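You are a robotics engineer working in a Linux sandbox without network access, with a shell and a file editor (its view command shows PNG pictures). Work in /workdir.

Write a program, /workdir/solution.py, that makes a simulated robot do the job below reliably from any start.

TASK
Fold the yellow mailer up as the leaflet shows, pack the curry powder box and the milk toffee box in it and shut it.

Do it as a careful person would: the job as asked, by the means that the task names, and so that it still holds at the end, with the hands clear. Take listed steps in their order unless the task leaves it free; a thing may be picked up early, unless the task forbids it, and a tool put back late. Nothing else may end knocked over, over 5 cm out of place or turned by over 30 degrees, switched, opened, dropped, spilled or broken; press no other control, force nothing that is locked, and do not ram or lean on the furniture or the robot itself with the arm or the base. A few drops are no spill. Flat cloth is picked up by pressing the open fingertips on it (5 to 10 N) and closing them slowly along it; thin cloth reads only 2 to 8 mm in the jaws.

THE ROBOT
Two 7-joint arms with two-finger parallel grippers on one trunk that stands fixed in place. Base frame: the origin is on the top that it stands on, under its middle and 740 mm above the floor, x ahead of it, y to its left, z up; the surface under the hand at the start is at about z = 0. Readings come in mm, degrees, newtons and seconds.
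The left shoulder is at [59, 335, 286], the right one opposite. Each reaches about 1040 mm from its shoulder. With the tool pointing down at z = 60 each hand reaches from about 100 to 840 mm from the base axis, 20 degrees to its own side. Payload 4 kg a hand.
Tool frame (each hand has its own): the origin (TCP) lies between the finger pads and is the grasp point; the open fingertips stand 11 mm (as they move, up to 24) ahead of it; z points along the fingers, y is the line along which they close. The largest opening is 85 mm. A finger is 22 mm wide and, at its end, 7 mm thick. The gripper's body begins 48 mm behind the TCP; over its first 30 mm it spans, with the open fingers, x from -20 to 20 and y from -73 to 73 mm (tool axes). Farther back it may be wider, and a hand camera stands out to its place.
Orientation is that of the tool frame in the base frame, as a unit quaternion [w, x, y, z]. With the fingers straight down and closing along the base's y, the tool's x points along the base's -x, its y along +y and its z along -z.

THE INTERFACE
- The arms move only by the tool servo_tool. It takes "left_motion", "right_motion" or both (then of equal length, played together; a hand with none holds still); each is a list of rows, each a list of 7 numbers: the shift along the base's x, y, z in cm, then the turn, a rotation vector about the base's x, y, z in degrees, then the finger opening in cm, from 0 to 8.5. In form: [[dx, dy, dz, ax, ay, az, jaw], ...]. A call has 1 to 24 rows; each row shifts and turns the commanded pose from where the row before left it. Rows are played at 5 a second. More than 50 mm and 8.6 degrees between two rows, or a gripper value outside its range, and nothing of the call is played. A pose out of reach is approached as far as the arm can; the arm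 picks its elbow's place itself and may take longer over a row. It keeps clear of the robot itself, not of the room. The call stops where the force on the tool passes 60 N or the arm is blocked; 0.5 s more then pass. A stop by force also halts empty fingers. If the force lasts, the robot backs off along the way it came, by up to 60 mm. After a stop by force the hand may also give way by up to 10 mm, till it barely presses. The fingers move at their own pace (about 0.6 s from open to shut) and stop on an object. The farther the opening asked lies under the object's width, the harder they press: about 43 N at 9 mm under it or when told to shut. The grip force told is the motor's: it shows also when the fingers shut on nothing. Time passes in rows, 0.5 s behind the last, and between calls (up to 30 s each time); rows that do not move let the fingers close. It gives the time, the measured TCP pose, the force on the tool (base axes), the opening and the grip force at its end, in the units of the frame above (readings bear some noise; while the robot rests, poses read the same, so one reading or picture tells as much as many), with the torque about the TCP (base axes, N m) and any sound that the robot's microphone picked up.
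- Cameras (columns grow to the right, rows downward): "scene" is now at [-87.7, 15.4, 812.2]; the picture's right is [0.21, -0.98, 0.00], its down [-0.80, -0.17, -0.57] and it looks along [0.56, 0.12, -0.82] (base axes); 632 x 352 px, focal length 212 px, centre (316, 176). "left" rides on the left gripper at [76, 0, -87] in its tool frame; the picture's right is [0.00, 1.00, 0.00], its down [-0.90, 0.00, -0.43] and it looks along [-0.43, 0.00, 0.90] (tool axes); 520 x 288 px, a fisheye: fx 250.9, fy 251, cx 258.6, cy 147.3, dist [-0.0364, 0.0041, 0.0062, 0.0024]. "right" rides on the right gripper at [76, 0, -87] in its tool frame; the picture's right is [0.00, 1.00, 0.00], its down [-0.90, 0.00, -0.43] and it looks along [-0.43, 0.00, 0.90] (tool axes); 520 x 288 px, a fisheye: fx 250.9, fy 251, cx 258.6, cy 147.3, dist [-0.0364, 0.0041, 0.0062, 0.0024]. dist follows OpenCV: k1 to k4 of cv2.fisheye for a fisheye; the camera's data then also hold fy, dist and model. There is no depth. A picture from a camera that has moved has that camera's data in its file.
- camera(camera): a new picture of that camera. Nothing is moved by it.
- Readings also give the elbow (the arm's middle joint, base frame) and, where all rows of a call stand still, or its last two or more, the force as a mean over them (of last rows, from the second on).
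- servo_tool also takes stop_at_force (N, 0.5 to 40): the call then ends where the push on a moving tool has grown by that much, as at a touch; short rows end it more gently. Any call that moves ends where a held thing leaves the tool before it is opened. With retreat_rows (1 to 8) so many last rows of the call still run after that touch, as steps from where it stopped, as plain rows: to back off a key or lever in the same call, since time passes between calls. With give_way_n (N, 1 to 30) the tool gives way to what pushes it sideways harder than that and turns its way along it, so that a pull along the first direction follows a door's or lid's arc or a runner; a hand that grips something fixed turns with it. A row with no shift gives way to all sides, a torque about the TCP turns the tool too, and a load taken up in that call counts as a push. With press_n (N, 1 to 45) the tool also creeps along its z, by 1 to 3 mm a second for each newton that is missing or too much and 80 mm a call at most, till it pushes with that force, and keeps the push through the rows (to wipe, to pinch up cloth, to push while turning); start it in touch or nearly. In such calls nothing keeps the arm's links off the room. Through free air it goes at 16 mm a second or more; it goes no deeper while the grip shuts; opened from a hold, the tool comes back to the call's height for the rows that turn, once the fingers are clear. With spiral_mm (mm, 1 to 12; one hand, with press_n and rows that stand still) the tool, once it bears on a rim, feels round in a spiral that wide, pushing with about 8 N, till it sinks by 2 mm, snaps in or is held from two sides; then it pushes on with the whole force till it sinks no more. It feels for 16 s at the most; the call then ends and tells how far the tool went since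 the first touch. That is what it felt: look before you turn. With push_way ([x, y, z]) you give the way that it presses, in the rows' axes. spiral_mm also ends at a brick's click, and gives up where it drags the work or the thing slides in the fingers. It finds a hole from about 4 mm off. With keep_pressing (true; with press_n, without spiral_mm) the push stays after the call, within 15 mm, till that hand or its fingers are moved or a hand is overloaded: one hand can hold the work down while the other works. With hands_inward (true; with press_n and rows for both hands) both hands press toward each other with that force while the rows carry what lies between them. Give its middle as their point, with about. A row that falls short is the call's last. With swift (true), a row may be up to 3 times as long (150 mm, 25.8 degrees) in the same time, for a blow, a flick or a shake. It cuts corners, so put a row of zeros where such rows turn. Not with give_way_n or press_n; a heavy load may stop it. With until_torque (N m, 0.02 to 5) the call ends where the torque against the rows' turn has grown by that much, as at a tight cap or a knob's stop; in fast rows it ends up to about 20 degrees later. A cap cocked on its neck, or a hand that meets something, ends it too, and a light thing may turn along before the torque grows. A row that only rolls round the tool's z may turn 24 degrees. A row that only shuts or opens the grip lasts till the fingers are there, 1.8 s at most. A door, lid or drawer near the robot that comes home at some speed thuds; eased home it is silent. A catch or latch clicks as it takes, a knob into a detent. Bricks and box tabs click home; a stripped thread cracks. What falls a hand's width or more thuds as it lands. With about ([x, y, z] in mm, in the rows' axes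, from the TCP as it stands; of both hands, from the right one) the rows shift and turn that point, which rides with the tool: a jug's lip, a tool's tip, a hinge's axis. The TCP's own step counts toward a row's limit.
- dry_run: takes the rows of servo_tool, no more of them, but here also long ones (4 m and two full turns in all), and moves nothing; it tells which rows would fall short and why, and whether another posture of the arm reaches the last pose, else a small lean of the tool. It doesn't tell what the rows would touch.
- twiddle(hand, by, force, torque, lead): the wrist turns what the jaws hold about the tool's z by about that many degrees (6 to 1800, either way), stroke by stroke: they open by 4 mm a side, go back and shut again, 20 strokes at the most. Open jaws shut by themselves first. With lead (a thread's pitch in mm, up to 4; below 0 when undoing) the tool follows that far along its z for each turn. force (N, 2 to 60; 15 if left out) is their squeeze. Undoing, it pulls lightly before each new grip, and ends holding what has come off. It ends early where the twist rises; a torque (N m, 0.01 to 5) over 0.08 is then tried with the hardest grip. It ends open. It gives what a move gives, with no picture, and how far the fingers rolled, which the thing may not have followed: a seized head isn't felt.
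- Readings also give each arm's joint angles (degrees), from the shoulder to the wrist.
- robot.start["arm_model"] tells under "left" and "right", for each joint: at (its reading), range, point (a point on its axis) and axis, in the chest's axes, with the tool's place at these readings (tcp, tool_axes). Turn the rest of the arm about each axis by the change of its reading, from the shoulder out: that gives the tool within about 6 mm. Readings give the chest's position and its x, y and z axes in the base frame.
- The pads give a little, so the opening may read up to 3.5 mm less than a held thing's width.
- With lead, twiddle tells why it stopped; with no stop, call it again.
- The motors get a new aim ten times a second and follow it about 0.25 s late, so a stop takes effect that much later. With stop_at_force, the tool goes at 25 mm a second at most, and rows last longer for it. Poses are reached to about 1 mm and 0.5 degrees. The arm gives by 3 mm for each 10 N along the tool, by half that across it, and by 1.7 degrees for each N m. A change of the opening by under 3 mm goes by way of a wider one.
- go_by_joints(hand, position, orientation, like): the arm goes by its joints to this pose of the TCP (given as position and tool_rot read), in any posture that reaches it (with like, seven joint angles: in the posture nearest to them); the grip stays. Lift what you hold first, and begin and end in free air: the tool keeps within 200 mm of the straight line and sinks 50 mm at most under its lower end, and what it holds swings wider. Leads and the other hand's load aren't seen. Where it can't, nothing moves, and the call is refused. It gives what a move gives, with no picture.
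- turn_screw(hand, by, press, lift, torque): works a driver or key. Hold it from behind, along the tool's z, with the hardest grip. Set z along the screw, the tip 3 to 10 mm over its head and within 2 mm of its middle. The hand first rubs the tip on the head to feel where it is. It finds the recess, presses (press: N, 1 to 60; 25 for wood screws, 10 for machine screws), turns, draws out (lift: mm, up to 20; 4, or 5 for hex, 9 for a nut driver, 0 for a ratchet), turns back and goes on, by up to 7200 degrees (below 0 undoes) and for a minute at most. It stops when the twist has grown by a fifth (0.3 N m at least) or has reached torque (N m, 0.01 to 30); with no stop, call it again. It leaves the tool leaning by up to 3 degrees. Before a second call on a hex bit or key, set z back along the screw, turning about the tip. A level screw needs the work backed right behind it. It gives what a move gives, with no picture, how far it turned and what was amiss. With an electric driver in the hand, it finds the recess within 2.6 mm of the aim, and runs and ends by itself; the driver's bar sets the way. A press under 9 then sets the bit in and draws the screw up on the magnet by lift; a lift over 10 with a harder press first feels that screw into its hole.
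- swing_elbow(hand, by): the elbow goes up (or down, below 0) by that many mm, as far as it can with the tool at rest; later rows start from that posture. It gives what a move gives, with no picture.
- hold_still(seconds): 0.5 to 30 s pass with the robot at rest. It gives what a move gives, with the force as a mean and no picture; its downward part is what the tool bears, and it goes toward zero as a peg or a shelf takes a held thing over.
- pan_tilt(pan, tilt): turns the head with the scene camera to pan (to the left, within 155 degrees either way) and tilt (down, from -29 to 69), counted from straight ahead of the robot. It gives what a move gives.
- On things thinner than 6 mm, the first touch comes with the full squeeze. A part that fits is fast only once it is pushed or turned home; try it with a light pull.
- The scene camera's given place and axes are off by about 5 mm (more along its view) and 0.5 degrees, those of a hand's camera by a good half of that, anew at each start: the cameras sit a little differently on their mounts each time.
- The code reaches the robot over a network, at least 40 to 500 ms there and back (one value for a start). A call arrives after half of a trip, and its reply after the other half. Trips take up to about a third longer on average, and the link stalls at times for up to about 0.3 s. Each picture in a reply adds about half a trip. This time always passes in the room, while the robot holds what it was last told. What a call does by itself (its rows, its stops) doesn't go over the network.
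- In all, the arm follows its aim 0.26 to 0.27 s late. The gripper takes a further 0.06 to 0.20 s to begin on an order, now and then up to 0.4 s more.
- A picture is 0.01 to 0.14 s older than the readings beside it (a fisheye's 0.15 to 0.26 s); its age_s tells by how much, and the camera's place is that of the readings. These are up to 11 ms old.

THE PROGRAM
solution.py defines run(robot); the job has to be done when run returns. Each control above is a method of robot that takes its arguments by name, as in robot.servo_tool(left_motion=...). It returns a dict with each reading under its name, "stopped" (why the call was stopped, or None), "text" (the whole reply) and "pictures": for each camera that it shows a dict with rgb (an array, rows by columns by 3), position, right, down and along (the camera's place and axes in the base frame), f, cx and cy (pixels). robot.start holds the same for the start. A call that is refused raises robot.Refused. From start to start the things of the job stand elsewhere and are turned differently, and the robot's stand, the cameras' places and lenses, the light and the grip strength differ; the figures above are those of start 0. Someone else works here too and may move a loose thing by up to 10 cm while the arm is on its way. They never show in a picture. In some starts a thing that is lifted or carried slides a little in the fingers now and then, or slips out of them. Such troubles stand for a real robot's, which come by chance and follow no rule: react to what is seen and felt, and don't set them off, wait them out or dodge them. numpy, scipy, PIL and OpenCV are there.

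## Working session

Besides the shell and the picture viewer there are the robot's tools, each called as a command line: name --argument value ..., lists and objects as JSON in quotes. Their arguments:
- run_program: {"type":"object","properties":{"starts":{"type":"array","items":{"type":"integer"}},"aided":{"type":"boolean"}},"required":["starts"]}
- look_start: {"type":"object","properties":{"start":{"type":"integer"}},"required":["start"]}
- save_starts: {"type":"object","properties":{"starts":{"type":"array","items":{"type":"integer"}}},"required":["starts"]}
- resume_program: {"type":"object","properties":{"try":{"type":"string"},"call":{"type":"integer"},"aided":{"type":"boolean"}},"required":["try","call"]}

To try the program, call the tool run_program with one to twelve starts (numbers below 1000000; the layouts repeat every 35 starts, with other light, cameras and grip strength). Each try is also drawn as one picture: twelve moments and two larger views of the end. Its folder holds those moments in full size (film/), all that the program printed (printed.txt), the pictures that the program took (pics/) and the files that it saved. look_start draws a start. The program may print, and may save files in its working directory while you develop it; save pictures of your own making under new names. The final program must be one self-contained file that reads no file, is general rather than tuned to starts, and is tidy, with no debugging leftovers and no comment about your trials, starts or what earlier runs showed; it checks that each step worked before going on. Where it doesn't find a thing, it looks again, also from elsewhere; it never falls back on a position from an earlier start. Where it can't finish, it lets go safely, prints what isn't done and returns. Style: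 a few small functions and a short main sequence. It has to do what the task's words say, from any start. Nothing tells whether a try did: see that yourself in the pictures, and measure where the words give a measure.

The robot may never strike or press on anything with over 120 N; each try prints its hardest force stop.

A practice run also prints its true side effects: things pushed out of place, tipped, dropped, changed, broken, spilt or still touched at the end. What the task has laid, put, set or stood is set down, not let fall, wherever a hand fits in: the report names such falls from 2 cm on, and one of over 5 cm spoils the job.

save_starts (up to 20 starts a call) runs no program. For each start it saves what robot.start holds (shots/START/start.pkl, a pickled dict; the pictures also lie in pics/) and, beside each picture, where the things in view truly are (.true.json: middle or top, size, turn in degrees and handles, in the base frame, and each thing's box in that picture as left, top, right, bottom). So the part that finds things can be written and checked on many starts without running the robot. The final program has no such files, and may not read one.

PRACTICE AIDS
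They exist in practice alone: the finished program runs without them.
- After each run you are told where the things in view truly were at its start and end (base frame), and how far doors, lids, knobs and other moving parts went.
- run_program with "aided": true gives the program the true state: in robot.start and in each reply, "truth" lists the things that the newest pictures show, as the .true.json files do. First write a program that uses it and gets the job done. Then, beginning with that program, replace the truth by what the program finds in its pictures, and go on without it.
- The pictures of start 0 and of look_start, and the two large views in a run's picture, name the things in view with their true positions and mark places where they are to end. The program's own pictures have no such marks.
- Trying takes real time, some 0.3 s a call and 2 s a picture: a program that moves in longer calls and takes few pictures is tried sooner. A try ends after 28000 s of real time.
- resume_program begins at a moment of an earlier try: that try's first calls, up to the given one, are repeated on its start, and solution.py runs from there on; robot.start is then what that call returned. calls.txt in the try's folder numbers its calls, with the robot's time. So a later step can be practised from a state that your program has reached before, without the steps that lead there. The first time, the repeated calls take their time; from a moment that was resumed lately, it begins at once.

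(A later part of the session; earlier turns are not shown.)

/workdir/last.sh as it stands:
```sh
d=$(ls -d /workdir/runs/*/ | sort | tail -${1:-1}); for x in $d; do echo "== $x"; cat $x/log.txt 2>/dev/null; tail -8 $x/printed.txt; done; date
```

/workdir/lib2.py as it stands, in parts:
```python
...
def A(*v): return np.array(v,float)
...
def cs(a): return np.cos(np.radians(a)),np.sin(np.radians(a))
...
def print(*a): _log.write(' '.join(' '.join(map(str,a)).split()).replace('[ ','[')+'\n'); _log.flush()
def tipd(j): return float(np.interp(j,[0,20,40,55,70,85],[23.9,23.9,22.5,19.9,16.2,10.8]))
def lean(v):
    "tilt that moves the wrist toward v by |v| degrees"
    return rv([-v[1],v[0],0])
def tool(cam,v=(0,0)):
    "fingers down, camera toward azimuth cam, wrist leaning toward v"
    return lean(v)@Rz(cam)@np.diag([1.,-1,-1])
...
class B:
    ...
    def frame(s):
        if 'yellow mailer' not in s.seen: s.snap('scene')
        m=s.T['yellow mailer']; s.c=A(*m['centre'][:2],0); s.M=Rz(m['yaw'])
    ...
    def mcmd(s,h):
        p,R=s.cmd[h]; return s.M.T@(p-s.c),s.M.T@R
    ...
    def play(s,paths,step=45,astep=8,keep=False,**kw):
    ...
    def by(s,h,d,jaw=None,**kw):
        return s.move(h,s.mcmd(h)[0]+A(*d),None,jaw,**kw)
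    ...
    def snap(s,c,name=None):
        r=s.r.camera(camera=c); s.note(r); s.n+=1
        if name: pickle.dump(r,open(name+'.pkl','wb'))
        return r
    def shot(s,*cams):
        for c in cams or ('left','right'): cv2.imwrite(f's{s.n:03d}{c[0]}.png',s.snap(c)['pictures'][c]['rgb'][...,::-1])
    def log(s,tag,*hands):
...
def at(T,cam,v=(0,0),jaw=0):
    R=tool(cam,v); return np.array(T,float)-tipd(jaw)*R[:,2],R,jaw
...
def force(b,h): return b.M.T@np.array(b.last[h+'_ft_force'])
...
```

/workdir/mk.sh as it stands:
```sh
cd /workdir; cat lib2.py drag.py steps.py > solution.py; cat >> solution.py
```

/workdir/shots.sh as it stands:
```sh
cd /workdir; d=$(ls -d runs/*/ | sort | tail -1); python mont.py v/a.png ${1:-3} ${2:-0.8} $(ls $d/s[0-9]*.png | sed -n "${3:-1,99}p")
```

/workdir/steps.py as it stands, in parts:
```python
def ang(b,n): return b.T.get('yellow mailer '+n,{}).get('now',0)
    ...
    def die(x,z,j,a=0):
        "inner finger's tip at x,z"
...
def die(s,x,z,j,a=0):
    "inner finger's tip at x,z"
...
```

```bash
cd /workdir && cat drag.py && cat steps.py && cat run.txt
```

```text
def mpose2(b):
    m=b.T['yellow mailer']; return A(*m['centre'][:2],m['yaw'])
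def place(q,P): return np.asarray(P,float)@Rz(q[2])[:2,:2].T+q[:2]
def on_card(P,m=14):
    x,y=abs(P[...,0]),P[...,1]
    return ((x<133-m)&(abs(y)<111-m))|((x<215-m)&(abs(y)<47-m))|((x<73-m)&(y>0)&(y<266-m))|((x<120-m)&(y>130)&(y<186-m))
def shove(b,h,goal):
    b.frame(); e=b.M.T@(A(*goal[:2],0)-b.c); u=unit(e)
    room=min(75/max(abs(u[0]),1e-3),95/max(abs(u[1]),1e-3))*2
    L=min(np.linalg.norm(e)/0.58,room/0.45); a=A(0,10,0)-u*L*0.21; z=a+u*L
    cam=azim(a-b.M.T@(SHO[h]-b.c))+(60 if h=='left' else -60)
    b.travel(h,*tip(b,h,a+Z*14,cam),z=60); touch(b,h)
    b.play({h:[(*b.mcmd(h),None)]*2},press_n=12,push_way=-Z)
    dz=b.mcmd(h)[0][2]-tip(b,h,a,cam)[0][2]
    b.play({h:[tip(b,h,a+t*(z-a)+Z*dz,cam) for t in (.25,.5,.75,1)]},press_n=12,push_way=-Z,step=max(10,L/20)); b.log(f'stroke{L:.0f}',h)
    b.by(h,Z*40)
def bring(b,h,goal,tol=10):
    for i in range(8):
        if np.hypot(*(goal-mpose2(b))[:2])<tol: break
        shove(b,h,goal)
    print('at',mpose2(b))
def carry(b,h,name,to):
    b.c=A(0,0,0); b.M=np.eye(3); t=b.T[name]; c=A(*t['centre'])
    cam=t['yaw'] if abs(wrap(t['yaw']-azim(c-SHO[h])))<90 else t['yaw']+180
    p,R,_=tip(b,h,[*c[:2],3],cam,jaw=50)
    b.travel(h,p+Z*40,R,80); b.move(h,p); b.play({h:[(p,R,35)]*3}); b.log('grip',h)
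    p2,R2,_=tip(b,h,[*to,4],cam,jaw=50)
    b.travel(h,p2+Z*10,R2,z=90); touch(b,h,15); b.play({h:[(*b.mcmd(h),75)]*3}); b.by(h,Z*80)
def ang(b,n): return b.T.get('yellow mailer '+n,{}).get('now',0)
def chain_h(b,links):
    a=0;z=1.5
    for n,l in links: a+=ang(b,n); z+=l*cs(a)[1]
    return z,a
CH={'F':[('front wall',61.5)],'T':[('back wall',61),('lid',99.5),('tuck flap',54)],
    'l':[('left outer wall',61),('left wall top',6.6),('left inner wall',59)],'r':[('right outer wall',61),('right wall top',6.6),('right inner wall',59)]}

def arc(x,y0,sg,pts,off=8):
    "tip places that push a wall hinged at y0 (free edge toward sg) to these (angle, radius)"
    return [A(x,y0+sg*(r*cs(a)[0]+off*cs(a)[1]),1.5+r*cs(a)[1]-off*cs(a)[0]) for a,r in pts]





def front(b,w):
    x=0
    H=Stroke([0,22,3],v0=(0,10),tag='hold')
    P=prier((x,-113),-Y,cams=(90,270)); P.edge[0]=P.tips[:,0]=25
    S=Stroke([A(25,-130,6),A(25,-112,8)]+arc(25,-51.5,-1,[(35,50),(55,48),(80,48),(105,48),(125,48),(138,48),(148,48),(156,48)]),v0=[(0,-20)]*4+[(0,-10)]*6,cams=(0,180),stiff=(1,3),tag='front')
    H.tips[0,0]=-10
    begin(b,w,H,[P,S]); pry(b,w,P,N=16,r=61.5,hmax=40); b.frame()
    sweep(b,w,S,each=2); b.by(w,[0,-30,45]); b.log('rel',w)
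def back(b,w):
    x=0
    H=Stroke([0,8,3],avoid=np.r_[lid_balls(65,25),wall_balls(-1)],v0=(0,-10),tag='hold')
    P=prier((x,266),Y,cams=(90,270),up=85)
    S=Stroke([A(x,y-23,z+10) for y,z in [(280,6),(262,6),(246,28),(222,65),(185,103)]],v0=(0,25),cams=(0,180),jaw=50,stiff=(2,100),tag='scoop')
    U=Stroke([A(x,170,120),A(x,55,185)],v0=[(0,25),(0,10)],cams=(0,180),tag='pull')
    begin(b,w,H,[P,S,U],n=26); pry(b,w,P,hmax=85); b.frame()
    sweep(b,w,S,step=12,each=2); R=b.mcmd(w)[1]
    b.play({w:[(b.mcmd(w)[0]+A(0,11,-5),R,0)]*4}); b.log('pinch',w)
    O=A(x,51.5,1.5); T=b.mpose(w)[0]+24*R[:,2]-O; r=np.hypot(*T[1:]); a=np.degrees(np.arctan2(T[2],T[1]))
    for i in range(30):
        u=A(0,*cs(a)); t=-force(b,w)@u
        r+=np.clip((10-t)/3,-2,4 if t<3 else 2); a+=3 if t<6 else 6
        if a>90: break
        if r>210: raise SystemExit
        b.play({w:[at(O+r*A(0,*cs(a)),S.cam,(S.v[0],min(25,90-a+5)))]},step=8); b.log(f'pull{a:.0f} {r:.0f}',w)
    b.play({w:[(*b.mcmd(w),30)]*2}); b.by(w,[0,20,45]); b.by(w,[0,110,0]); b.log('rel',w)
def back2(b,w,s):
    H=Stroke([s*122,-10,3],avoid=np.r_[lid_balls(145,10),lid_balls(115,20),lid_balls(85,20),wall_balls(-1)],v0=(s*25,0),tag='hold')
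    x=s*35
    S=Stroke([A(x,y,z) for y,z in [(215,14),(140,14),(115,20)]]+arc(x,51.5,1,[(55,48),(70,48),(90,48),(110,48),(130,48),(140,48),(148,48),(156,48)]),v0=[(0,25)]*6+[(0,15)]*5,cams=(90,0,180),stiff=(1,3),tag='back')
    b.frame(); arrange(b,w,H,[S]); hold(b,OTHER[w],H,z=100); b.frame()
    sweep(b,w,S); b.by(w,[0,30,10]); b.by(w,[0,90,10]); b.log('rel',w)
def slide(b,h,goals,x=0):
    "pinch the front wall and slide the blank through these poses"
    b.frame(); home(b,OTHER[h],120); c0,M0=b.c.copy(),b.M.copy(); y0=azim(M0[:,0])
    sh=M0.T@(SHO[h]-c0); p=A(x,-62,34); turn=wrap(goals[-1][2]-y0)
    cam=min((0,180),key=lambda c:abs(wrap(c+turn/2-azim(p-sh))))
    R=tool(cam); b.travel(h,p+Z*60,R,50,z=100); b.move(h,p); b.play({h:[(p,R,0)]*4}); b.log('pinch',h)
    L=[]; q=A(*c0[:2],y0)
    for g in goals:
        d=g-q; d[2]=wrap(d[2]); n=int(max(np.hypot(*d[:2])/20,abs(d[2])/5))+1
        for t in np.arange(1,n+1)/n:
            e=q+t*d; L.append((M0.T@(A(*e[:2],0)+Rz(e[2])@p-c0),Rz(e[2]-y0)@R,0))
        q=q+d
    b.play({h:L}); b.play({h:[(*b.mcmd(h),50)]*3}); b.by(h,Z*70); b.frame(); b.log('slid',h); print(mpose2(b))
def back(b,w,s):
    x=0
    H=Stroke([s*55,8,3],avoid=np.r_[lid_balls(80,15),wall_balls(-1,75)],v0=(0,-5),tag='hold')
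    P=prier((x,266),Y,cams=(90,270),up=85)
    S=Stroke([A(x,y-23,z+10) for y,z in [(280,6),(262,6),(246,28),(222,65),(185,103)]],v0=(0,25),cams=(0,180),jaw=50,stiff=(2,100),tag='scoop')
    U=Stroke([A(x,170,120),A(x,62,172)],v0=[(0,25),(0,10)],cams=(0,180),tag='pull')
    begin(b,w,H,[P,S,U],n=26); pry(b,w,P,hmax=85); b.frame()
    sweep(b,w,S,step=12,each=4); R=b.mcmd(w)[1]
    b.play({w:[(b.mcmd(w)[0]+A(0,11,-5),R,0)]*4}); b.log('pinch',w)
    O=A(x,51.5,1.5); T=b.mpose(w)[0]+24*R[:,2]-O; r=np.hypot(*T[1:]); a=np.degrees(np.arctan2(T[2],T[1]))
    for i in range(30):
        u=A(0,*cs(a)); t=-force(b,w)@u
        r+=np.clip((10-t)/3,-2,4 if t<3 else 2); a+=3 if t<6 else 6
        if a>93: break
        if r>210: raise SystemExit
        b.play({w:[at(O+r*A(0,*cs(a)),S.cam,(S.v[0],min(25,90-a+8)))]},step=8)
    b.log(f'pull{a:.0f} {r:.0f}',w)
    b.play({w:[(*b.mcmd(w),30)]*2}); b.by(w,[0,20,45]); b.log('rel',w)
def back2(b,w,s):
    H=Stroke([s*122,-10,3],avoid=np.r_[lid_balls(145,10),lid_balls(115,20),lid_balls(85,20),wall_balls(-1)],v0=(s*25,0),tag='hold')
    x=s*35
    S=Stroke([A(x,y,z) for y,z in [(270,215),(280,100),(250,14),(140,14),(115,20)]]+arc(x,51.5,1,[(55,48),(70,48),(90,48),(110,48),(125,48),(135,48),(143,48),(149,48)]),v0=[(0,10),(0,15)]+[(0,25)]*6+[(0,15)]*5,cams=(90,0,180),stiff=(1,3),tag='back')
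    b.frame(); arrange(b,w,H,[S]); b.travel(w,*S.poses()[0],z=200); hold(b,OTHER[w],H,z=100); b.frame()
    sweep(b,w,S); b.by(w,[0,40,15]); b.by(w,[0,90,10]); b.log('rel',w)
def ear_strokes(s):
    lid=np.r_[lid_balls(70,16)]; m=A(s,1,1); c=0 if s>0 else 180
    F=Stroke(A((116,-112,27),(116,-65,27),(112,-42,27),(92,-28,27),(70,-32,27),(60,-42,27),(58,-45,27))*m,v0=[(0,0)]*4+[(0,10)]*3,cams=(270,),stiff=(1,2),avoid=lid,tag='earF')
    K=Stroke(A((130,115,25),(126,90,25),(122,68,25),(112,42,25),(92,28,25),(70,32,25),(57,48,25))*m,v0=A((25,0),(25,-5),(22,-15),(15,-20),(5,-20),(0,-20),(0,-20))*m[:2],
             cams=(270,),dc=A(55,55,45,20,0,0,0)*s,stiff=(1.5,2),avoid=lid,tag='earB')
    return F,K
def holder(s): return Stroke([-s*35,0,3],cams=(0,180),avoid=np.r_[lid_balls(70,16),wall_balls(-1,75),[(-s*85,y,65,2) for y in range(-60,61,20)]],tag='hold')
def ears(b,w,s):
    F,K=ear_strokes(s); begin(b,w,holder(s),[F,K],n=24,z=110)
    sweep(b,w,F,each=6); b.by(w,[0,25,0]); b.by(w,[0,0,60]); b.log('rel',w); b.frame()
    b.travel(w,*K.pose(A(s*175,-20,90)),z=100); b.travel(w,*K.pose(A(s*175,115,60)),z=0)
    L=K.poses(); b.play({w:L[:1]})
    b.play({w:L[1:]},step=10); b.log(K.tag,w)
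    b.by(w,[0,-15,0]); b.by(w,[s*10,0,50]); b.log('rel',w); b.by(w,[s*70,0,10])
def side_strokes(s):
    lid=lid_balls(75,12); m=A(s,1,1)
    P=prier((s*215,-25),s*X,cams=(0,180),up=60,avoid=lid)
    S=Stroke(A((208,-5,16),(184,-5,16),(167,-5,35))*m,v0=(s*25,0),cams=(270,),jaw=50,stiff=(100,2),avoid=lid,tag='scoop')
    an=A(2,15,30,45,60,75,88,98); le=np.interp(an,[0,45,98],[25,10,-15])
    U=Stroke([A(88.3+64*cs(a)[0]+35*cs(l)[1],-5,1.5+63.5*cs(a)[1]+35*cs(l)[0])*m for a,l in zip(an,le)],v0=[(s*l,0) for l in le],cams=(270,),stiff=(100,100),avoid=lid,tag='raise')
    return P,S,U
def gather(b,h,s,cam,v):
    "press on both ears of side s and draw the walls upright"
    b.frame(); b.by(h,Z*5); b.by(h,Z*100)
    for end in (36,48):
        p,R,j=at([s*91,3,80],cam,v,48); b.travel(h,p-Z*5,R,85,z=0); b.by(h,Z*-30,stop_at_force=4,step=5); b.log('land',h)
        p=b.mcmd(h)[0]-Z*1.5
        b.play({h:[(p+A(0,-3*t,3*t**.5),R,85+t*(end-85)) for t in (.2,.4,.6,.8,1) for i in(0,1)]}); b.log('draw',h)
        if end<40: b.by(h,Z*25); b.frame(); b.log('up',h)
    b.play({h:[(*b.mcmd(h),None)]*5},press_n=16,push_way=-Z,keep_pressing=True); b.log('held',h)
def side(b,w,s,new=True,first=True):
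    P,S,U=side_strokes(s); o=OTHER[w]
    if new: begin(b,w,holder(s),[P,S,U],z=110,n=24)
    else:
        b.frame()
        for k in (P,S,U): stance(b,w,k,other_balls(b,w)); print(k.txt)
        p,R,j=P.pose(P.tips[0]); b.travel(w,A(*p[:2],90),R,0,z=100)
    pry(b,w,P,N=6,r=120,hmax=76); b.frame(); S.v=U.v; sweep(b,w,S)
    b.play({w:[(*b.mcmd(w),0)]*4}); b.log('pinch',w)
    if b.last[w+'_opening']<2: raise SystemExit
    L=U.poses()
    for i in range(0,8,2): b.play({w:L[i:i+2]},step=10); b.log('raise',w)
    b.play({w:L[5:4:-1]}); b.play({w:[(*b.mcmd(w),30)]*3}); b.by(w,Z*40); b.log('off',w)
    def die(x,z,j,a=0):
        "inner finger's tip at x,z"
        R=tool(270,[s*a,-6]); return at(A(s*x,-3,z)+(j/2+3.5)*R[:,1]*np.sign(R[0,1]*s),270,[s*a,-6],j)
    b.play({w:[die(150,145,62,15),die(175,120,62,15),die(175,85,62,15)]})
    if first:
        cam,v=split(b.mcmd(o)[1]); gather(b,o,-s,round(cam/180)*180,(v[0],0))
    b.frame()
    for q in [(110,85,62,15),(85,78,62,15),(73,64,62,15),(72,52,62,15),(62,54,48,14),(53,55,36,12),(54,44,36,6),(54,26,36,0)]:
        b.play({w:[die(*q)]},step=6); b.log('over',w)
        if np.linalg.norm(force(b,w))>22: b.shot(); raise SystemExit
    b.shot(w)
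    for J in ((28,20),(13,),(9,),(0,0,0)):
        b.play({w:[die(min(81.8-j/2,89-j),26,j) for j in J]}); b.log('shut',w)
    b.shot(w)
    for i in range(2): b.play({w:[die(66.8,26,30)]*2})
    b.log('open',w); b.by(w,Z*70); b.log('SIDE',w); b.shot(w)
def raise_side(b,w,s,new=True):
    P,S,U=side_strokes(s); o=OTHER[w]
    if new: begin(b,w,holder(s),[P,S,U],z=110,n=24)
    else:
        b.frame()
        for k in (P,S,U): stance(b,w,k,other_balls(b,w)); print(k.txt)
        p,R,j=P.pose(P.tips[0]); b.travel(w,A(*p[:2],90),R,0,z=100)
    pry(b,w,P,N=6,r=120,hmax=76); b.frame(); S.v=U.v; sweep(b,w,S,each=2)
    b.play({w:[(*b.mcmd(w),0)]*4}); b.log('pinch',w)
    if b.last[w+'_opening']<2: raise SystemExit
    L=U.poses()
    for i in range(0,8,4): b.play({w:L[i:i+4]},step=10); b.log('raise',w)
    b.play({w:L[5:4:-1]}); b.play({w:[(*b.mcmd(w),30)]*3}); b.by(w,Z*40); b.log('RAISED',w)
def die(s,x,z,j,a=0):
    "inner finger's tip at x,z"
    R=tool(270,[s*a,-6]); return at(A(s*x,-3,z)+(j/2+3.5)*R[:,1]*np.sign(R[0,1]*s),270,[s*a,-6],j)
def roll(b,w,s):
    b.play({w:[die(s,150,145,62,15),die(s,175,120,62,15),die(s,175,85,62,15)]}); b.frame()
    for q in [(110,85,62,15),(85,78,62,15),(73,64,62,15),(72,52,62,15),(62,54,48,14),(53,55,36,12),(54,44,36,6),(54,26,36,0)]:
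        b.play({w:[die(s,*q)]},step=6); b.log('over',w)
        if np.linalg.norm(force(b,w))>18: b.shot(); raise SystemExit
    b.shot(w)
    for J in ((28,20),(13,),(9,),(0,0,0)):
        b.play({w:[die(s,min(81.8-j/2,89-j),26,j) for j in J]}); b.log('shut',w)
    b.shot(w)
    for i in range(2): b.play({w:[die(s,66.8,26,30)]*2})
    b.log('open',w); b.by(w,Z*70); b.log('SIDE',w); b.shot(w)
def pry2(b,h,k,N=8,hmax=16,r=65):
    n=k.n; p,R,_=k.pose(k.edge); p=p+n*(half(R,n)+7)
    b.travel(h,p+Z*8,R,0,z=0); t=touch(b,h,11); b.by(h,Z*np.clip((force(b,h)[2]-4)/4,-1.2,2)) if t or force(b,h)[2]>2 else b.move(h,p+Z*0.8); b.log('touch',h)
    z0=b.mpose(h)[0][2]
    b.by(h,-n*4,step=3)
    for i in range(8):
        f=force(b,h)@n-0.4*force(b,h)[2]
        if f>N*.8: break
        b.by(h,-n*np.clip((N-f)/2.4,0.7,3.5))
    b.log('edge',h); a=0
    for i in range(24):
        c,s=cs(a); u=n*c+Z*s; f=force(b,h); up=b.mpose(h)[0][2]-z0
        if up>hmax: break
        b.by(h,(Z*c-n*s)*6-u*np.clip((N-f@u)/3,-2,3)*(i>0)); b.log('up',h)
        a=np.degrees(np.arcsin((b.mpose(h)[0][2]-z0+3)/r))
def side_strokes(s):
    lid=lid_balls(55,15); m=A(s,1,1)
    P=prier((s*215,-25),s*X,cams=(0,180),up=60,avoid=lid); P.tips[1]=A(s*155,-25,40)
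    an=A(0,15,30,45,60,75,88,96)
    U=Stroke([A(88.3+61.1*cs(a)[0]+3.8*(1-a/90),-5,35+61.1*cs(a)[1])*m for a in an],cams=(270,),stiff=(100,100),avoid=lid,tag='raise')
    D=Stroke([A(s*105,-3,60),A(s*74,-3,26)],v0=[(s*15,0),(0,0)],jaw=40,cams=(270,),stiff=(100,100),tag='die')
    return P,U,D
def raise_side(b,w,s,new=True):
    P,U,D=side_strokes(s); o=OTHER[w]
    if new: begin(b,w,holder(s),[P,U,D],z=110,n=24)
    else:
        b.frame()
        for k in (P,U,D): stance(b,w,k,other_balls(b,w)); print(k.txt)
        p,R,j=P.pose(P.tips[0]); b.travel(w,A(*p[:2],90),R,0,z=100)
    pry2(b,w,P)
    for x,z in [(205,20),(190,24),(170,30),(155,42)]: b.play({w:[P.pose(A(s*x,-25,z))]},step=8); b.log('plough',w)
    b.play({w:[P.pose(A(s*195,-25,50)),P.pose(A(s*200,-25,80))]}); b.log('rel',w); b.frame()
    L=U.poses(); b.travel(w,*U.pose(U.tips[0]+A(s*15,0,50),jaw=60),z=0); b.play({w:[U.pose(U.tips[0]+A(s*15,0,0),jaw=60)]}); b.log('astride',w)
    b.play({w:[U.pose(U.tips[0],jaw=30)]+L[:1]*4}); b.log('pinch',w)
    if b.last[w+'_opening']<2: raise SystemExit
    for i in range(0,8,2): b.play({w:L[i:i+2]},step=10); b.log('raise',w)
    b.play({w:L[5:4:-1]}); b.play({w:[(*b.mcmd(w),30)]*3}); b.by(w,Z*40); b.log('RAISED',w)
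def chain(s,a,th,g=28,k=0):
    t=a+0.62*(th-a); P=A(88.3,1.5)+61.1*A(*cs(a))+6.6*A(*cs(t))+(g-9*min(1,a/15))*A(*cs(th)); return A(s*P[0],-5,P[1])
def side_strokes(s):
    lid=lid_balls(55,15); m=A(s,1,1)
    P=prier((s*215,-25),s*X,cams=(0,180),up=50,avoid=lid)
    S=Stroke(A((212,-5,16),(186,-5,16),(167,-5,34))*m,v0=(s*25,0),cams=(270,),jaw=50,stiff=(100,100),avoid=lid,tag='scoop')
    an=A(3,15,30,45,60,72,80,87); th=np.interp(an,[3,45,87],[65,80,100])
    U=Stroke([chain(s,a,t) for a,t in zip(an,th)],v0=[(s*(90-t),0) for t in th],cams=(270,),stiff=(100,100),avoid=lid,tag='raise')
    D=Stroke([A(s*105,-3,60),A(s*74,-3,26)],v0=[(s*15,0),(0,0)],jaw=40,cams=(270,),stiff=(100,100),tag='die')
    return P,S,U,D
def raise_side(b,w,s,new=True):
    P,S,U,D=side_strokes(s); o=OTHER[w]
    if new: begin(b,w,holder(s),[P,S,U,D],z=110,n=24)
    else:
        b.frame()
        for k in (P,S,U,D): stance(b,w,k,other_balls(b,w)); print(k.txt)
        p,R,j=P.pose(P.tips[0]); b.travel(w,A(*p[:2],90),R,0,z=100)
    pry2(b,w,P,hmax=46,r=63); b.by(w,[s*35,0,6]); b.log('rel',w); b.frame(); sweep(b,w,S,z=50)
    b.play({w:[(*b.mcmd(w),0)]*4}); b.log('pinch',w)
    if b.last[w+'_opening']<2: raise SystemExit
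    L=U.poses()
    for i in range(0,8,2): b.play({w:L[i:i+2]},step=10); b.log('raise',w)
    b.play({w:L[5:4:-1]}); b.play({w:[(*b.mcmd(w),30)]*3}); b.by(w,Z*40); b.log('RAISED',w)
def roll(b,w,s):
    b.frame(); b.play({w:[die(s,150,145,55,25),die(s,190,120,55,25),die(s,190,75,55,25)]})
    for q in [(110,106,55,25),(72,109,55,25),(58,98,55,25),(51,83,55,25),(50,72,50,25),(52,62,42,20),(53,52,38,14),(54,42,36,7),(54,26,36,0)]:
        b.play({w:[die(s,*q)]},step=8); b.log('over',w)
        if np.linalg.norm(force(b,w))>18: b.shot(); raise SystemExit
    b.shot(w)
    for J in ((28,20),(13,),(9,),(0,0,0)):
        b.play({w:[die(s,min(81.8-j/2,89-j),26,j) for j in J]}); b.log('shut',w)
    b.shot(w)
    for i in range(2): b.play({w:[die(s,66.8,26,30)]*2})
    b.log('open',w); b.by(w,Z*70); b.log('SIDE',w); b.shot(w)
def draw(b,h,s,cam=180,v=(0,0)):
    "press on both ears of side s and draw the walls upright"
    b.frame()
    for end in (30,):
        p,R,j=at([s*90,2,80],cam,v,48); b.travel(h,p-Z*5,R,85,z=0); b.by(h,Z*-30,stop_at_force=4,step=5); b.log('land',h)
        p=b.mcmd(h)[0]-Z*1.5
        b.play({h:[(p+A(0,0,3*t**.5),R,85+t*(end-85)) for t in (.2,.4,.6,.8,1) for i in(0,1)]}); b.log('draw',h)
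        if end>35: b.by(h,Z*-8,stop_at_force=8,step=4); b.log('press',h)
        b.by(h,Z*30); b.frame(); b.log('up',h)
def roll(b,w,s,first=True):
    b.frame(); b.play({w:[die(s,150,145,55,25),die(s,190,120,55,25),die(s,190,75,55,25)]})
    Q=[(110,106,55,25),(72,109,55,25),(58,98,55,25),(51,83,55,25),(50,72,50,25),(52,62,42,20),(53,52,38,14),(56,44,35,7),(62,37,29,0),(68,33,23,0),(74,30,16,0)]
    for i in (slice(0,4),slice(4,7),slice(7,8),slice(8,9),slice(9,10),slice(10,11)):
        b.play({w:[die(s,*q) for q in Q[i]]},step=8); b.log('over',w)
        if np.linalg.norm(force(b,w))>35: b.shot(); raise SystemExit
    b.play({w:[die(s,81.3,30,0)]*3}); b.log('shut',w)
    o=OTHER[w]
    if first:
        b.by(o,Z*5); b.by(o,Z*100); b.frame(); m=A(-s,1,1)
        K=Stroke(A((160,20,90),(165,125,45),(60,120,40),(60,60,45))*m,v0=(-s*10,25),cams=range(0,360,45),stiff=(1,3),tag='pushB',avoid=lid_balls(55,15))
        F=Stroke(A((50,-110,45),(50,-60,45))*m,v0=(0,-10),stiff=(1,3),tag='pushF')
        for k in (K,F): stance(b,o,k,other_balls(b,o)); print(k.txt)
        L=K.poses(); b.travel(o,*L[0],z=100); b.play({o:L[1:3]})
        for y in (85,75,68,63,59): b.play({o:[K.pose(A(-s*60,y,45))]},step=8); b.log('pushB',o,w)
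        b.play({o:L[2::-1]}); b.log('rel',o,w)
        L=F.poses(); b.travel(o,*L[0],z=90)
        for y in (85,75,68,63,59): b.play({o:[F.pose(A(-s*50,-y,45))]},step=8); b.log('pushF',o,w)
        b.play({o:L[:1]}); b.log('rel',o,w); b.shot(w)
    for i in range(4): b.by(w,Z*-2.5); b.log('down',w)
    b.shot(w)
    for i in range(2): b.play({w:[die(s,66.8,26,30)]*2})
    b.log('open',w); b.by(w,Z*70); b.log('SIDE',w); b.shot(w)
def brace(b,h,s,z0=16):
    "pinch the ends of both ears of side s and press them down"
    b.frame(); P=lambda z,j,x=88:at([s*x,1,z],270,(s*5,-4),j)
    b.travel(h,*P(85,36,91),z=0); b.play({h:[P(z0,36,91)]}); b.log('astride',h); b.play({h:[P(z0,15,89)]+[P(z0,0)]*4}); b.log('pinch',h)
    for z in (12,8,5): b.play({h:[P(z,0)]}); b.log('down',h)
    b.by(h,Z*-4,stop_at_force=8,step=2); b.log('braced',h); b.shot(h)
def roll(b,w,s,first=True):
    b.frame(); b.play({w:[die(s,150,145,55,25),die(s,190,120,55,25),die(s,190,75,55,25)]})
    b.play({w:[die(s,145,80,55,25)]},step=15); Q=[(108,98,55,25),(72,107,55,25),(58,98,55,25),(51,83,55,25),(50,72,50,25),(52,62,42,20),(53,52,38,14),(56,44,35,7),(62,35,29,0),(68,30,23,0),(74,28,16,0)]
    for i in (slice(0,4),slice(4,7),slice(7,8),slice(8,9),slice(9,10),slice(10,11)):
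        b.play({w:[die(s,*q) for q in Q[i]]},step=8); b.log('over',w)
        if np.linalg.norm(force(b,w))>35: b.shot(); raise SystemExit
    b.play({w:[die(s,77.5,28,8)]*3}); b.log('shut',w); print('grip',b.last[w+'_grip_force'])
    for z in (23,18,13,8): b.play({w:[die(s,77.5,z,8)]}); b.log('down',w)
    b.shot(w)
    for i in range(2): b.play({w:[die(s,69.8,26,24)]*2})
    b.log('open',w); b.by(w,Z*70); b.log('SIDE',w); b.shot(w)
def brace(b,h,s,z0=16):
    "pinch the ends of both ears of side s and press them down"
    b.frame(); P=lambda z,j,x=84:at([s*x,1,z],270,(0,-4),j)
    b.travel(h,*P(85,36,91),z=0); b.play({h:[P(z0,36,91)]}); b.log('astride',h); b.play({h:[P(z0,15,87)]+[P(z0,1.8)]*4}); b.log('pinch',h); print('grip',b.last[h+'_grip_force'])
    for z in (12,8,4,1,-2): b.play({h:[P(z,1.8)]}); b.log('down',h)
    b.play({h:[(*b.mcmd(h),0)]*2}); b.log('braced',h); b.shot(h)
def brace(b,h,s,z0=17):
    "pinch the ends of both ears of side s and press them down"
    for y in (2,3.5,1,5):
        b.frame(); P=lambda z,j,x=84:at([s*x,y,z],270,(0,-2),j)
        b.travel(h,*P(85,36,91),z=0); b.play({h:[P(z0,36,91)]}); b.log('astride',h); b.play({h:[P(z0,15,87)]+[P(z0,1.8)]*4}); b.log('pinch',h)
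        for z in (8,1,-2): b.play({h:[P(z,1.8)]},step=4); b.log('down',h)
        b.play({h:[(*b.mcmd(h),0)]*2}); b.snap('scene'); b.log('braced',h)
        if min(ang(b,'front wall'),ang(b,'back wall'))>79: break
        b.play({h:[(*b.mcmd(h),36)]*3}); b.by(h,Z*30)
def roll(b,w,s,wig=0):
    b.frame(); b.play({w:[die(s,150,145,55,25),die(s,190,120,55,25),die(s,190,75,55,25)]})
    b.play({w:[die(s,145,80,55,25)]},step=15); Q=[(108,98,55,25),(72,107,55,25),(58,98,55,25),(51,83,55,25),(50,72,50,25),(52,62,42,20),(53,52,38,14),(56,44,35,7),(62,35,29,0),(68,30,23,0),(74,28,16,0)]
    for i in (slice(0,4),slice(4,7),slice(7,9),slice(9,11)):
        b.play({w:[die(s,*q) for q in Q[i]]},step=8); b.log('over',w)
        if np.linalg.norm(force(b,w))>35: b.shot(); raise SystemExit
    P=lambda y,z,a,j,x=85:at([s*x,y,z],270,(0,-a),j)
    b.play({w:[P(10,28,20,14),P(28,26,34,14)]}); b.log('tilt',w)
    b.play({w:[P(28,26,34,10.5)]*2}); b.log('shut',w)
    b.by(w,Z*-20,stop_at_force=10,step=4); b.log('palm',w)
    for n in (15,25,40): b.play({w:[(*b.mcmd(w),None)]*5},press_n=n,push_way=-Z); b.log('press',w)
    for i in range(wig):
        p,R=b.mcmd(w); b.play({w:[(p+X*d,R,None) for d in (3,-3,3,-3,3,-3,0)]},press_n=40,push_way=-Z); b.log('wiggle',w)
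    b.shot(w); b.by(w,Z*5); b.log('ease',w)
    b.play({w:[P(28,26,34,24)]*3}); b.log('open',w); b.by(w,[0,-40,70]); b.log('SIDE',w); b.shot(w)
def run(robot):
    b=B(robot); carry(b,'right','milk toffee box',(200,-60)); bring(b,'left',A(370,425,0)); b.snap('scene'); b.frame(); b.log('STATION'); b.elbow('left'); b.elbow('right')
    front(b,'left'); b.log('FRONT')
    slide(b,'left',[A(385,445,-174),A(385,445,-140),A(380,400,-110)]); b.elbow('left'); b.elbow('right')
    back(b,'left',1); b.log('PULLED'); back2(b,'left',1); b.log('BACK')
    b.by('left',[0,30,200]); b.by('right',[0,0,5]); b.by('right',[0,0,60]); b.travel('left',*at([-100,-30,250],200))
    ears(b,'right',1); b.by('left',Z*5); b.by('left',Z*90); slide(b,'left',[A(365,365,-108)],-20); ears(b,'left',-1); b.log('EARS'); raise_side(b,'left',-1,False); roll(b,'left',-1)
```

```bash
cd /workdir && ./last.sh | cut -c1-170 | grep -v " up L\[-2\|^st" | sed -n '/RAISED/,$p' | head -60; ./shots.sh 2 1.3; ls runs/061_start12; ls start0/pics; cat vis.py mont.py off.py
```

```text
48 RAISED L[-107 -5 125] f[0 1 0] j30.0 | li=20 lt=1 lfe=80 lbe=79 lo=42 | m[-3.2 0. 2. ] yaw-108
52 land R[90 1 63] f[0 0 1] j85.0 |
53 draw R[90 0 55] f[1 0 4] j28.8 | F=80 Lid=9 B=78
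54 up R[89 0 82] f[0 0 1] j34.7 | Lid=12 lo=39
57 astride R[91 2 19] f[0 1 1] j36.0 | F=75 B=68
58 pinch R[84 2 19] f[0 0 4] j3.2 | rfe=88 rbe=88 | m[-2.5 1.3 2. ] yaw-108
59 down R[82 3 15] f[0 0 7] j3.2 | rfe=91 rbe=91 F=78 B=71 | m[-2.5 1.3 2. ] yaw-108
60 down R[81 4 5] f[0 1 6] j3.2 | F=90 B=81 lfe=85 | m[-2.5 1.3 2. ] yaw-108
61 down R[81 4 4] f[1 1 7] j3.2 | F=93 B=83 lfe=88 | m[-2.5 1.3 2. ] yaw-108
63 braced R[81 4 4] f[1 1 8] j3.2 | | m[-2.5 1.3 2. ] yaw-108
66 over L[-79 -2 71] f[0 1 2] j55.0 | lt=14 li=56 lo=90 lfe=90 lbe=90
67 over L[-76 -2 46] f[0 0 1] j38.7 | lt=12 li=110 lo=88
68 over L[-78 -3 35] f[3 0 2] j29.3 | lt=10 li=137 lo=90
69 over L[-83 -4 30] f[5 -2 7] j17.2 | lt=35 li=130 | m[-1.6 -1.6 2. ] yaw-108
70 tilt L[-85 24 27] f[1 -4 4] j15.9 | li=125 lt=46 rfe=88 rbe=90 | m[-2.8 8.6 2. ] yaw-114
71 shut L[-86 25 26] f[-2 -3 3] j13.8 | li=124 lt=52 | m[-2.8 8.6 2. ] yaw-114
72 palm L[-85 26 22] f[-1 -1 0] j11.9 | li=121 lt=57 | m[-1.8 8.9 3. ] yaw-113 tilt1
73 press L[-86 29 16] f[-3 -2 12] j11.9 | lt=60 | m[-0.9 9.2 2. ] yaw-114
74 press L[-86 29 13] f[0 -1 25] j12.4 | li=118 lt=61 | m[-1.8 8.9 2. ] yaw-113
75 press L[-86 29 12] f[2 -5 39] j12.7 | li=114 lt=66 | m[-1.8 8.9 2. ] yaw-113
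77 ease L[-86 28 12] f[1 -2 28] j12.4 | | m[-1.8 8.9 2. ] yaw-113
78 open L[-86 28 13] f[-4 0 10] j24.2 | li=107 | m[-0.6 8.2 2. ] yaw-113
79 SIDE L[-83 -14 80] f[-1 0 0] j24.2 | rfe=90 li=74 lt=37 lfe=87 lo=54 lbe=81 F=91 | m[-1.3 -2.5 2. ] yaw-107
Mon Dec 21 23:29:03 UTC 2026
calls.txt
film
film.png
log.txt
pics
printed.txt
s075l.png
s079l.png
solution.py
000_left.json
000_left.png
000_right.json
000_right.png
000_scene.json
000_scene.png
import numpy as np,cv2,pickle
def project(pic,P):
    d=np.asarray(P,float)-pic['position']
    x,y,z=d@pic['right'],d@pic['down'],d@pic['along']
    if pic.get('model')=='fisheye':
        r=np.hypot(x,y)+1e-9; t=np.arctan2(r,z); k=pic['dist']; t2=t*t
        td=t*(1+t2*(k[0]+t2*(k[1]+t2*(k[2]+t2*k[3]))))
        return np.stack([pic['cx']+pic['f']*td*x/r,pic['cy']+pic['fy']*td*y/r],-1)
    z=np.maximum(z,1e-6)
    return np.stack([pic['cx']+pic['f']*x/z,pic['cy']+pic['f']*y/z],-1)
def ortho(pic,o,ex,ey,xr,yr,res):
    xs=np.arange(xr[0],xr[1],res);ys=np.arange(yr[1],yr[0],-res)
    X,Y=np.meshgrid(xs,ys)
    P=np.array(o)+X[...,None]*np.array(ex)+Y[...,None]*np.array(ey)
    uv=project(pic,P).astype(np.float32)
    return cv2.remap(pic['rgb'][...,::-1].copy(),uv[...,0],uv[...,1],cv2.INTER_CUBIC)
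import sys,cv2,numpy as np
def mont(files,cols,out,scale=1.0,labels=None):
    ims=[cv2.imread(f) if isinstance(f,str) else f for f in files]
    ims=[cv2.resize(i,None,fx=scale,fy=scale,interpolation=cv2.INTER_CUBIC if scale>1 else cv2.INTER_AREA) for i in ims]
    h=max(i.shape[0] for i in ims);w=max(i.shape[1] for i in ims)
    rows=(len(ims)+cols-1)//cols
    M=np.zeros((rows*h,cols*w,3),np.uint8)
    for k,i in enumerate(ims):
        r,c=divmod(k,cols);M[r*h:r*h+i.shape[0],c*w:c*w+i.shape[1]]=i
        if labels: cv2.putText(M,str(labels[k]),(c*w+4,r*h+16),0,0.55,(0,255,255),1,cv2.LINE_AA)
    cv2.imwrite(out,M)
if __name__=='__main__':
    fs=sys.argv[4:]
    mont(fs,int(sys.argv[2]),sys.argv[1],float(sys.argv[3]),[f.split('/')[-1][:-4] for f in fs])
import sys,builtins
exec(open('lib2.py').read().replace("_log=open('log.txt','w')","_log=sys.stdout")); exec(open('drag.py').read()); exec(open('steps.py').read())
class Fake:
    def __init__(s,x,y,yaw,room=True):
        s.c=A(x,y,0); s.M=Rz(yaw); s.room=np.array([(x,46+sg*97*(1-z/265)-sg*10,z-10,10) for x in range(330,740,40) for z in range(65,266,40) for sg in(-1,1)],float)[:None if room else 0]
```

View /workdir/v/a.png

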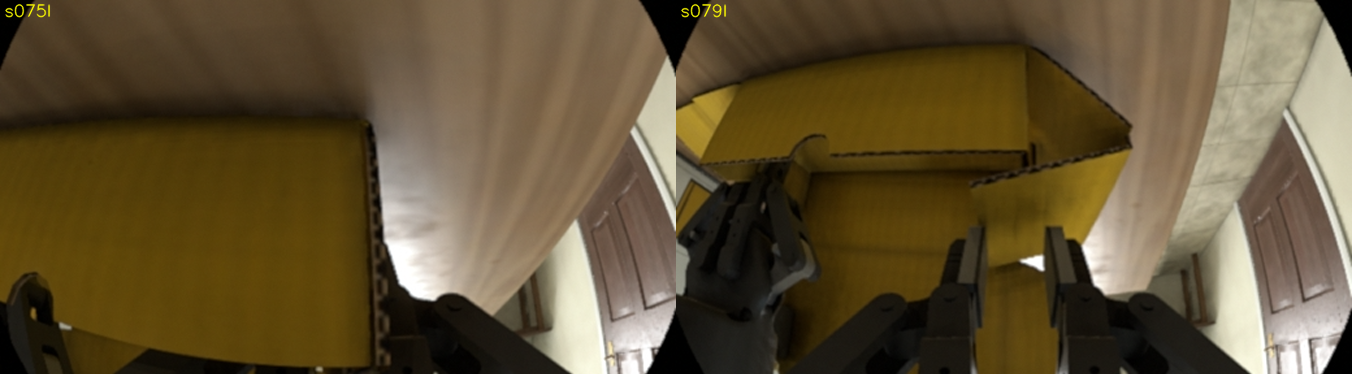

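```bash
cd /workdir && for r in 046 056; do echo == $r; grep -v "^st\| up " runs/${r}_start12/log.txt | cut -c1-130 | tail -22; done; python - <<'E'
import json
t=json.load(open('shots/12/pics/000_scene.true.json'))
for x in (t if isinstance(t,list) else t.get('things',t)):
    if 'mailer' in x['name'] and ('left' in x['name'] or x['name']=='yellow mailer'): print(json.dumps(x)[:420])
E
```

```text
== 046
74 rel L[-206 -27 85] f[0 1 0] |
77 scoop L[-184 -5 16] f[-1 -1 -1] j51.0 | li=2 lt=17
78 scoop L[-167 -5 35] f[-1 0 -1] j51.0 | li=6 lt=26 lo=7
79 pinch L[-163 -5 32] f[3 0 0] j2.7 | li=20 lt=36
80 raise L[-158 -5 50] f[7 0 -5] j2.7 | li=16 lt=28 lo=25 | m[-2.8 -1. 2. ] yaw-109
81 raise L[-137 -6 80] f[4 1 -6] j2.7 | li=10 lt=19 lo=48 ro=3 lbe=84 | m[-3.8 -1.3 5. ] yaw-109 tilt2
82 raise L[-102 -6 100] f[1 -1 -7] j3.3 | li=4 lt=11 lo=75 ro=4 | m[-3.8 -1.3 8. ] yaw-109 tilt4
83 raise L[-72 -6 101] f[-3 -2 -6] j3.1 | li=-1 lt=5 lo=97 lfe=102 lbe=100 | m[-3.8 -1.3 9. ] yaw-109 tilt5
86 off L[-101 -4 139] f[0 1 0] j29.9 | ro=1 li=7 lt=16 lfe=87 lbe=84 lo=46 | m[-1.9 -0.7 2. ] yaw-109
91 land R[94 2 63] f[0 0 0] j85.4 | F=60 | m[2.2 -0.3 2. ] yaw-109
92 draw R[90 0 56] f[1 -1 3] j35.1 | rbe=90 rfe=88 rw=-2 B=77 F=76 | m[2.2 -0.3 2. ] yaw-109
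95 land R[94 4 61] f[0 0 2] j85.3 | F=75
96 draw R[91 1 56] f[1 1 4] j47.5 | rbe=96 B=76 F=82
97 held R[88 1 51] f[-1 2 8] j49.3 | rfe=89 rbe=103 rw=-4 F=89 B=80 Lid=7
98 over L[-143 -3 76] f[0 1 0] j61.9 | rfe=87 lt=19 lo=74 lfe=89 rw=-1 B=68 | m[-1.5 -4.8 1. ] yaw-111
99 over L[-119 -3 69] f[-1 0 0] j61.4 | lt=23 lo=90 lbe=90 | m[-1.5 -4.8 1. ] yaw-111
100 over L[-106 -2 60] f[1 -2 9] j63.9 | lt=55 li=15 | m[-1.5 -4.8 1. ] yaw-111
101 over L[-105 -2 45] f[-1 2 4] j65.3 | lt=86 lo=71 li=12 lbe=82 | m[-1.5 -4.8 1. ] yaw-111
102 over L[-89 -3 49] f[0 -1 4] j51.7 | lt=81 lo=81 lbe=85 F=93 | m[-1.5 -4.8 1. ] yaw-111
103 over L[-76 -3 53] f[-4 0 2] j39.6 | lt=75 lo=89 lbe=96 | m[-0.6 -4.4 1. ] yaw-111
104 over L[-77 -2 46] f[-2 -1 11] j40.5 | li=16 | m[-0.6 -4.4 1. ] yaw-111
105 over L[-77 -1 36] f[-3 1 26] j42.2 | li=18 lbe=93 | m[-0.6 -4.4 1. ] yaw-111
== 056
45 scoop L[-186 -4 15] f[0 1 1] j50.9 | li=3 rfe=104 rbe=102 lt=7 lo=-3 F=79 B=72 | m[-1.5 -2.4 11. ] yaw-102 tilt6
46 scoop L[-167 -5 35] f[0 0 0] j50.9 | li=7 lt=14 lo=3 | m[-1.5 -2.4 11. ] yaw-101 tilt6
47 pinch L[-165 -6 31] f[1 2 1] j3.3 | li=26 lt=31 rfe=97 rbe=94 ro=3 F=77 B=69 | m[-7.3 -3.7 6. ] yaw-101 tilt3
48 raise L[-162 -6 41] f[-2 3 0] j3.6 | li=24 lo=12 | m[-7.1 -4.7 7. ] yaw-101 tilt4
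49 raise L[-139 -5 71] f[-2 2 1] j3.4 | li=15 lt=23 rfe=102 rbe=99 lo=39 | m[-3. -4.8 8. ] yaw-101 tilt4
50 raise L[-109 -5 86] f[-2 4 1] j3.6 | li=7 lt=14 lo=70 lfe=83 | m[-3. -4.8 7. ] yaw-101 tilt3
51 raise L[-91 -4 88] f[0 3 1] j3.3 | li=4 lt=9 lo=85 lbe=87 lfe=88 B=71 | m[-3. -4.8 7. ] yaw-102 tilt3
54 RAISED L[-107 -5 127] f[2 -1 0] j29.9 | li=11 ro=6 lt=15 lo=58 lbe=80 lfe=80 | m[-4.9 -5.2 11. ] yaw-100 tilt6
56 over L[-78 -1 70] f[-3 0 2] j55.8 | lt=43 rfe=100 rbe=96 li=22 lo=95 ro=2 lfe=117 lbe=104 | m[1. 0.2 5. ] yaw-100 tilt2
57 over L[-72 -1 49] f[1 0 11] j40.7 | lt=65 li=56 rfe=98 rbe=94 lfe=108 ro=1 lbe=106
58 over L[-75 0 41] f[0 0 1] j35.5 | lt=63 li=74 lo=89 rfe=97 rbe=92 lfe=90 lbe=91 B=69
59 over L[-80 -3 35] f[1 0 1] j29.2 | li=86 rfe=95 rbe=90 lbe=89 | m[-3. -0.5 2. ] yaw-99
>> stopped in row 1 (left hand): the held thing left the tool; the commanded pose is now the measured one
STOP stopped in row 1 (left hand): the held thing left the tool; the commanded pose is now the measured o
60 over L[-83 -3 32] f[0 0 2] j23.5 | lt=60 li=98 rfe=93 rbe=88 | m[-3.9 -0.7 2. ] yaw-99
61 over L[-86 -2 29] f[-4 2 3] j19.2 | lt=57 li=107 rfe=91 rbe=86 | m[-6.1 -0.1 2. ] yaw-100
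62 shut L[-88 -2 29] f[-5 1 3] j9.1 | li=123 lo=90 rfe=94 rbe=90 | m[-3. -0.5 2. ] yaw-99
63 down L[-88 -2 29] f[-5 0 7] j9.1 | | m[-3. -0.5 2. ] yaw-99
64 down L[-88 -2 29] f[-4 -1 11] j9.1 | | m[-3. -0.5 2. ] yaw-99
65 down L[-88 -2 29] f[-3 -1 18] j9.1 | | m[-3. -0.5 2. ] yaw-99
68 open L[-85 -3 27] f[0 0 2] j24.6 | li=114 lt=44 rfe=89 rbe=84 | m[-8.1 -0.4 2. ] yaw-100 tilt1
69 SIDE L[-84 -3 95] f[0 -1 1] j24.2 | li=70 ro=3 lt=34 lfe=80 lo=51 lbe=80 | m[-7.6 2.7 7. ] yaw-102 tilt3
{"name": "yellow mailer", "centre": [466.0, 427.0, 2.0], "size": [176.0, 103.0, 3.0], "yaw": -174.0, "tilt": 0, "foot_top_z": [0.0, 3.0], "box": [349, 132, 397, 170]}
{"name": "yellow mailer left front ear", "centre": [564.0, 519.0, 2.0], "handles": [[581.0, 517.0, 2.0]], "moves": "turns", "axis": [0.11, -0.99, 0.0], "pivot": [541.0, 519.0, 2.0], "now": -0.0, "shut_open": [90.0, 0.0], "box": [365, 121, 382, 132]}
{"name": "yellow mailer left outer wall", "centre": [584.0, 440.0, 2.0], "moves": "turns", "axis": [0.11, -0.99, 0.0], "pivot": [554.0, 437.0, 2.0], "now": -0.0, "shut_open": [90.0, 0.0], "box": [377, 124, 406, 145]}
{"name": "yellow mailer left back ear", "centre": [581.0, 359.0, 2.0], "handles": [[598.0, 365.0, 2.0]], "moves": "turns", "axis": [0.11, -0.99, 0.0], "pivot": [559.0, 354.0, 2.0], "now": 0.0, "shut_open": [90.0, 0.0], "box": [397, 140, 412, 154]}
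{"name": "yellow mailer left wall top", "centre": [618.0, 444.0, 2.0], "moves": "turns", "axis": [0.11, -0.99, 0.0], "pivot": [614.0, 444.0, 2.0], "now": -0.0, "shut_open": [90.0, 0.0]}
```

```bash
cd /workdir && cat >> steps.py <<'E'
def tabpos(b,s):
    n='left' if s<0 else 'right'; b.snap('scene'); a=[ang(b,f'{n} {k}') for k in ('outer wall','wall top','inner wall')]
    c=np.cumsum(a); P=A(88.3,1.5)+61.1*A(*cs(c[0]))+6.6*A(*cs(c[1]))+62*A(*cs(c[2]))
    print('   tab',a,P,'FB',ang(b,'front wall'),ang(b,'back wall'),'ears',ang(b,n+' front ear'),ang(b,n+' back ear'),'grip',b.last['left_grip_force'])
def roll(b,w,s,wig=0):
    b.frame(); b.play({w:[die(s,150,145,55,25),die(s,190,120,55,25),die(s,190,75,55,25)]})
    b.play({w:[die(s,145,80,55,25)]},step=15); Q=[(108,98,55,25),(72,107,55,25),(58,98,55,25),(51,83,55,25),(50,72,50,25),(52,62,42,20),(53,52,38,14),(56,44,35,7),(62,35,29,0)]
    for i in (slice(0,4),slice(4,7),slice(7,9)):
        b.play({w:[die(s,*q) for q in Q[i]]},step=8); b.log('over',w)
        if np.linalg.norm(force(b,w))>35: b.shot(); raise SystemExit
    P=lambda y,z,a,j,x=85:at([s*x,y,z],270,(0,-a),j)
    b.play({w:[P(10,33,20,32,80),P(26,28,34,32,80)]}); b.log('tilt',w); b.frame(); tabpos(b,s)
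    b.play({w:[P(26,28,34,22,83),P(26,28,34,14)]+[P(26,28,34,8)]*3}); b.log('shut',w); tabpos(b,s)
    b.play({w:[P(26,28,34,14)]*4}); b.log('ease',w); tabpos(b,s)
    b.by(w,Z*-20,stop_at_force=8,step=4); b.log('palm',w); tabpos(b,s)
    for n in (15,25,40): b.play({w:[(*b.mcmd(w),None)]*5},press_n=n,push_way=-Z); b.log('press',w); tabpos(b,s)
    for j in (11,8,4): b.play({w:[(*b.mcmd(w),j)]*5},press_n=40,push_way=-Z); b.log('squeeze',w); tabpos(b,s)
    b.shot(w); b.by(w,Z*5); b.log('ease',w)
    b.play({w:[P(28,26,34,24)]*3}); b.log('open',w); b.by(w,[0,-40,70]); b.log('SIDE',w); tabpos(b,s)
    b.play({w:[at([s*40,-10,90],270,(0,0),85)]}); b.shot(w)
E
./mk.sh < run2.txt
```

```text
(no output)
```

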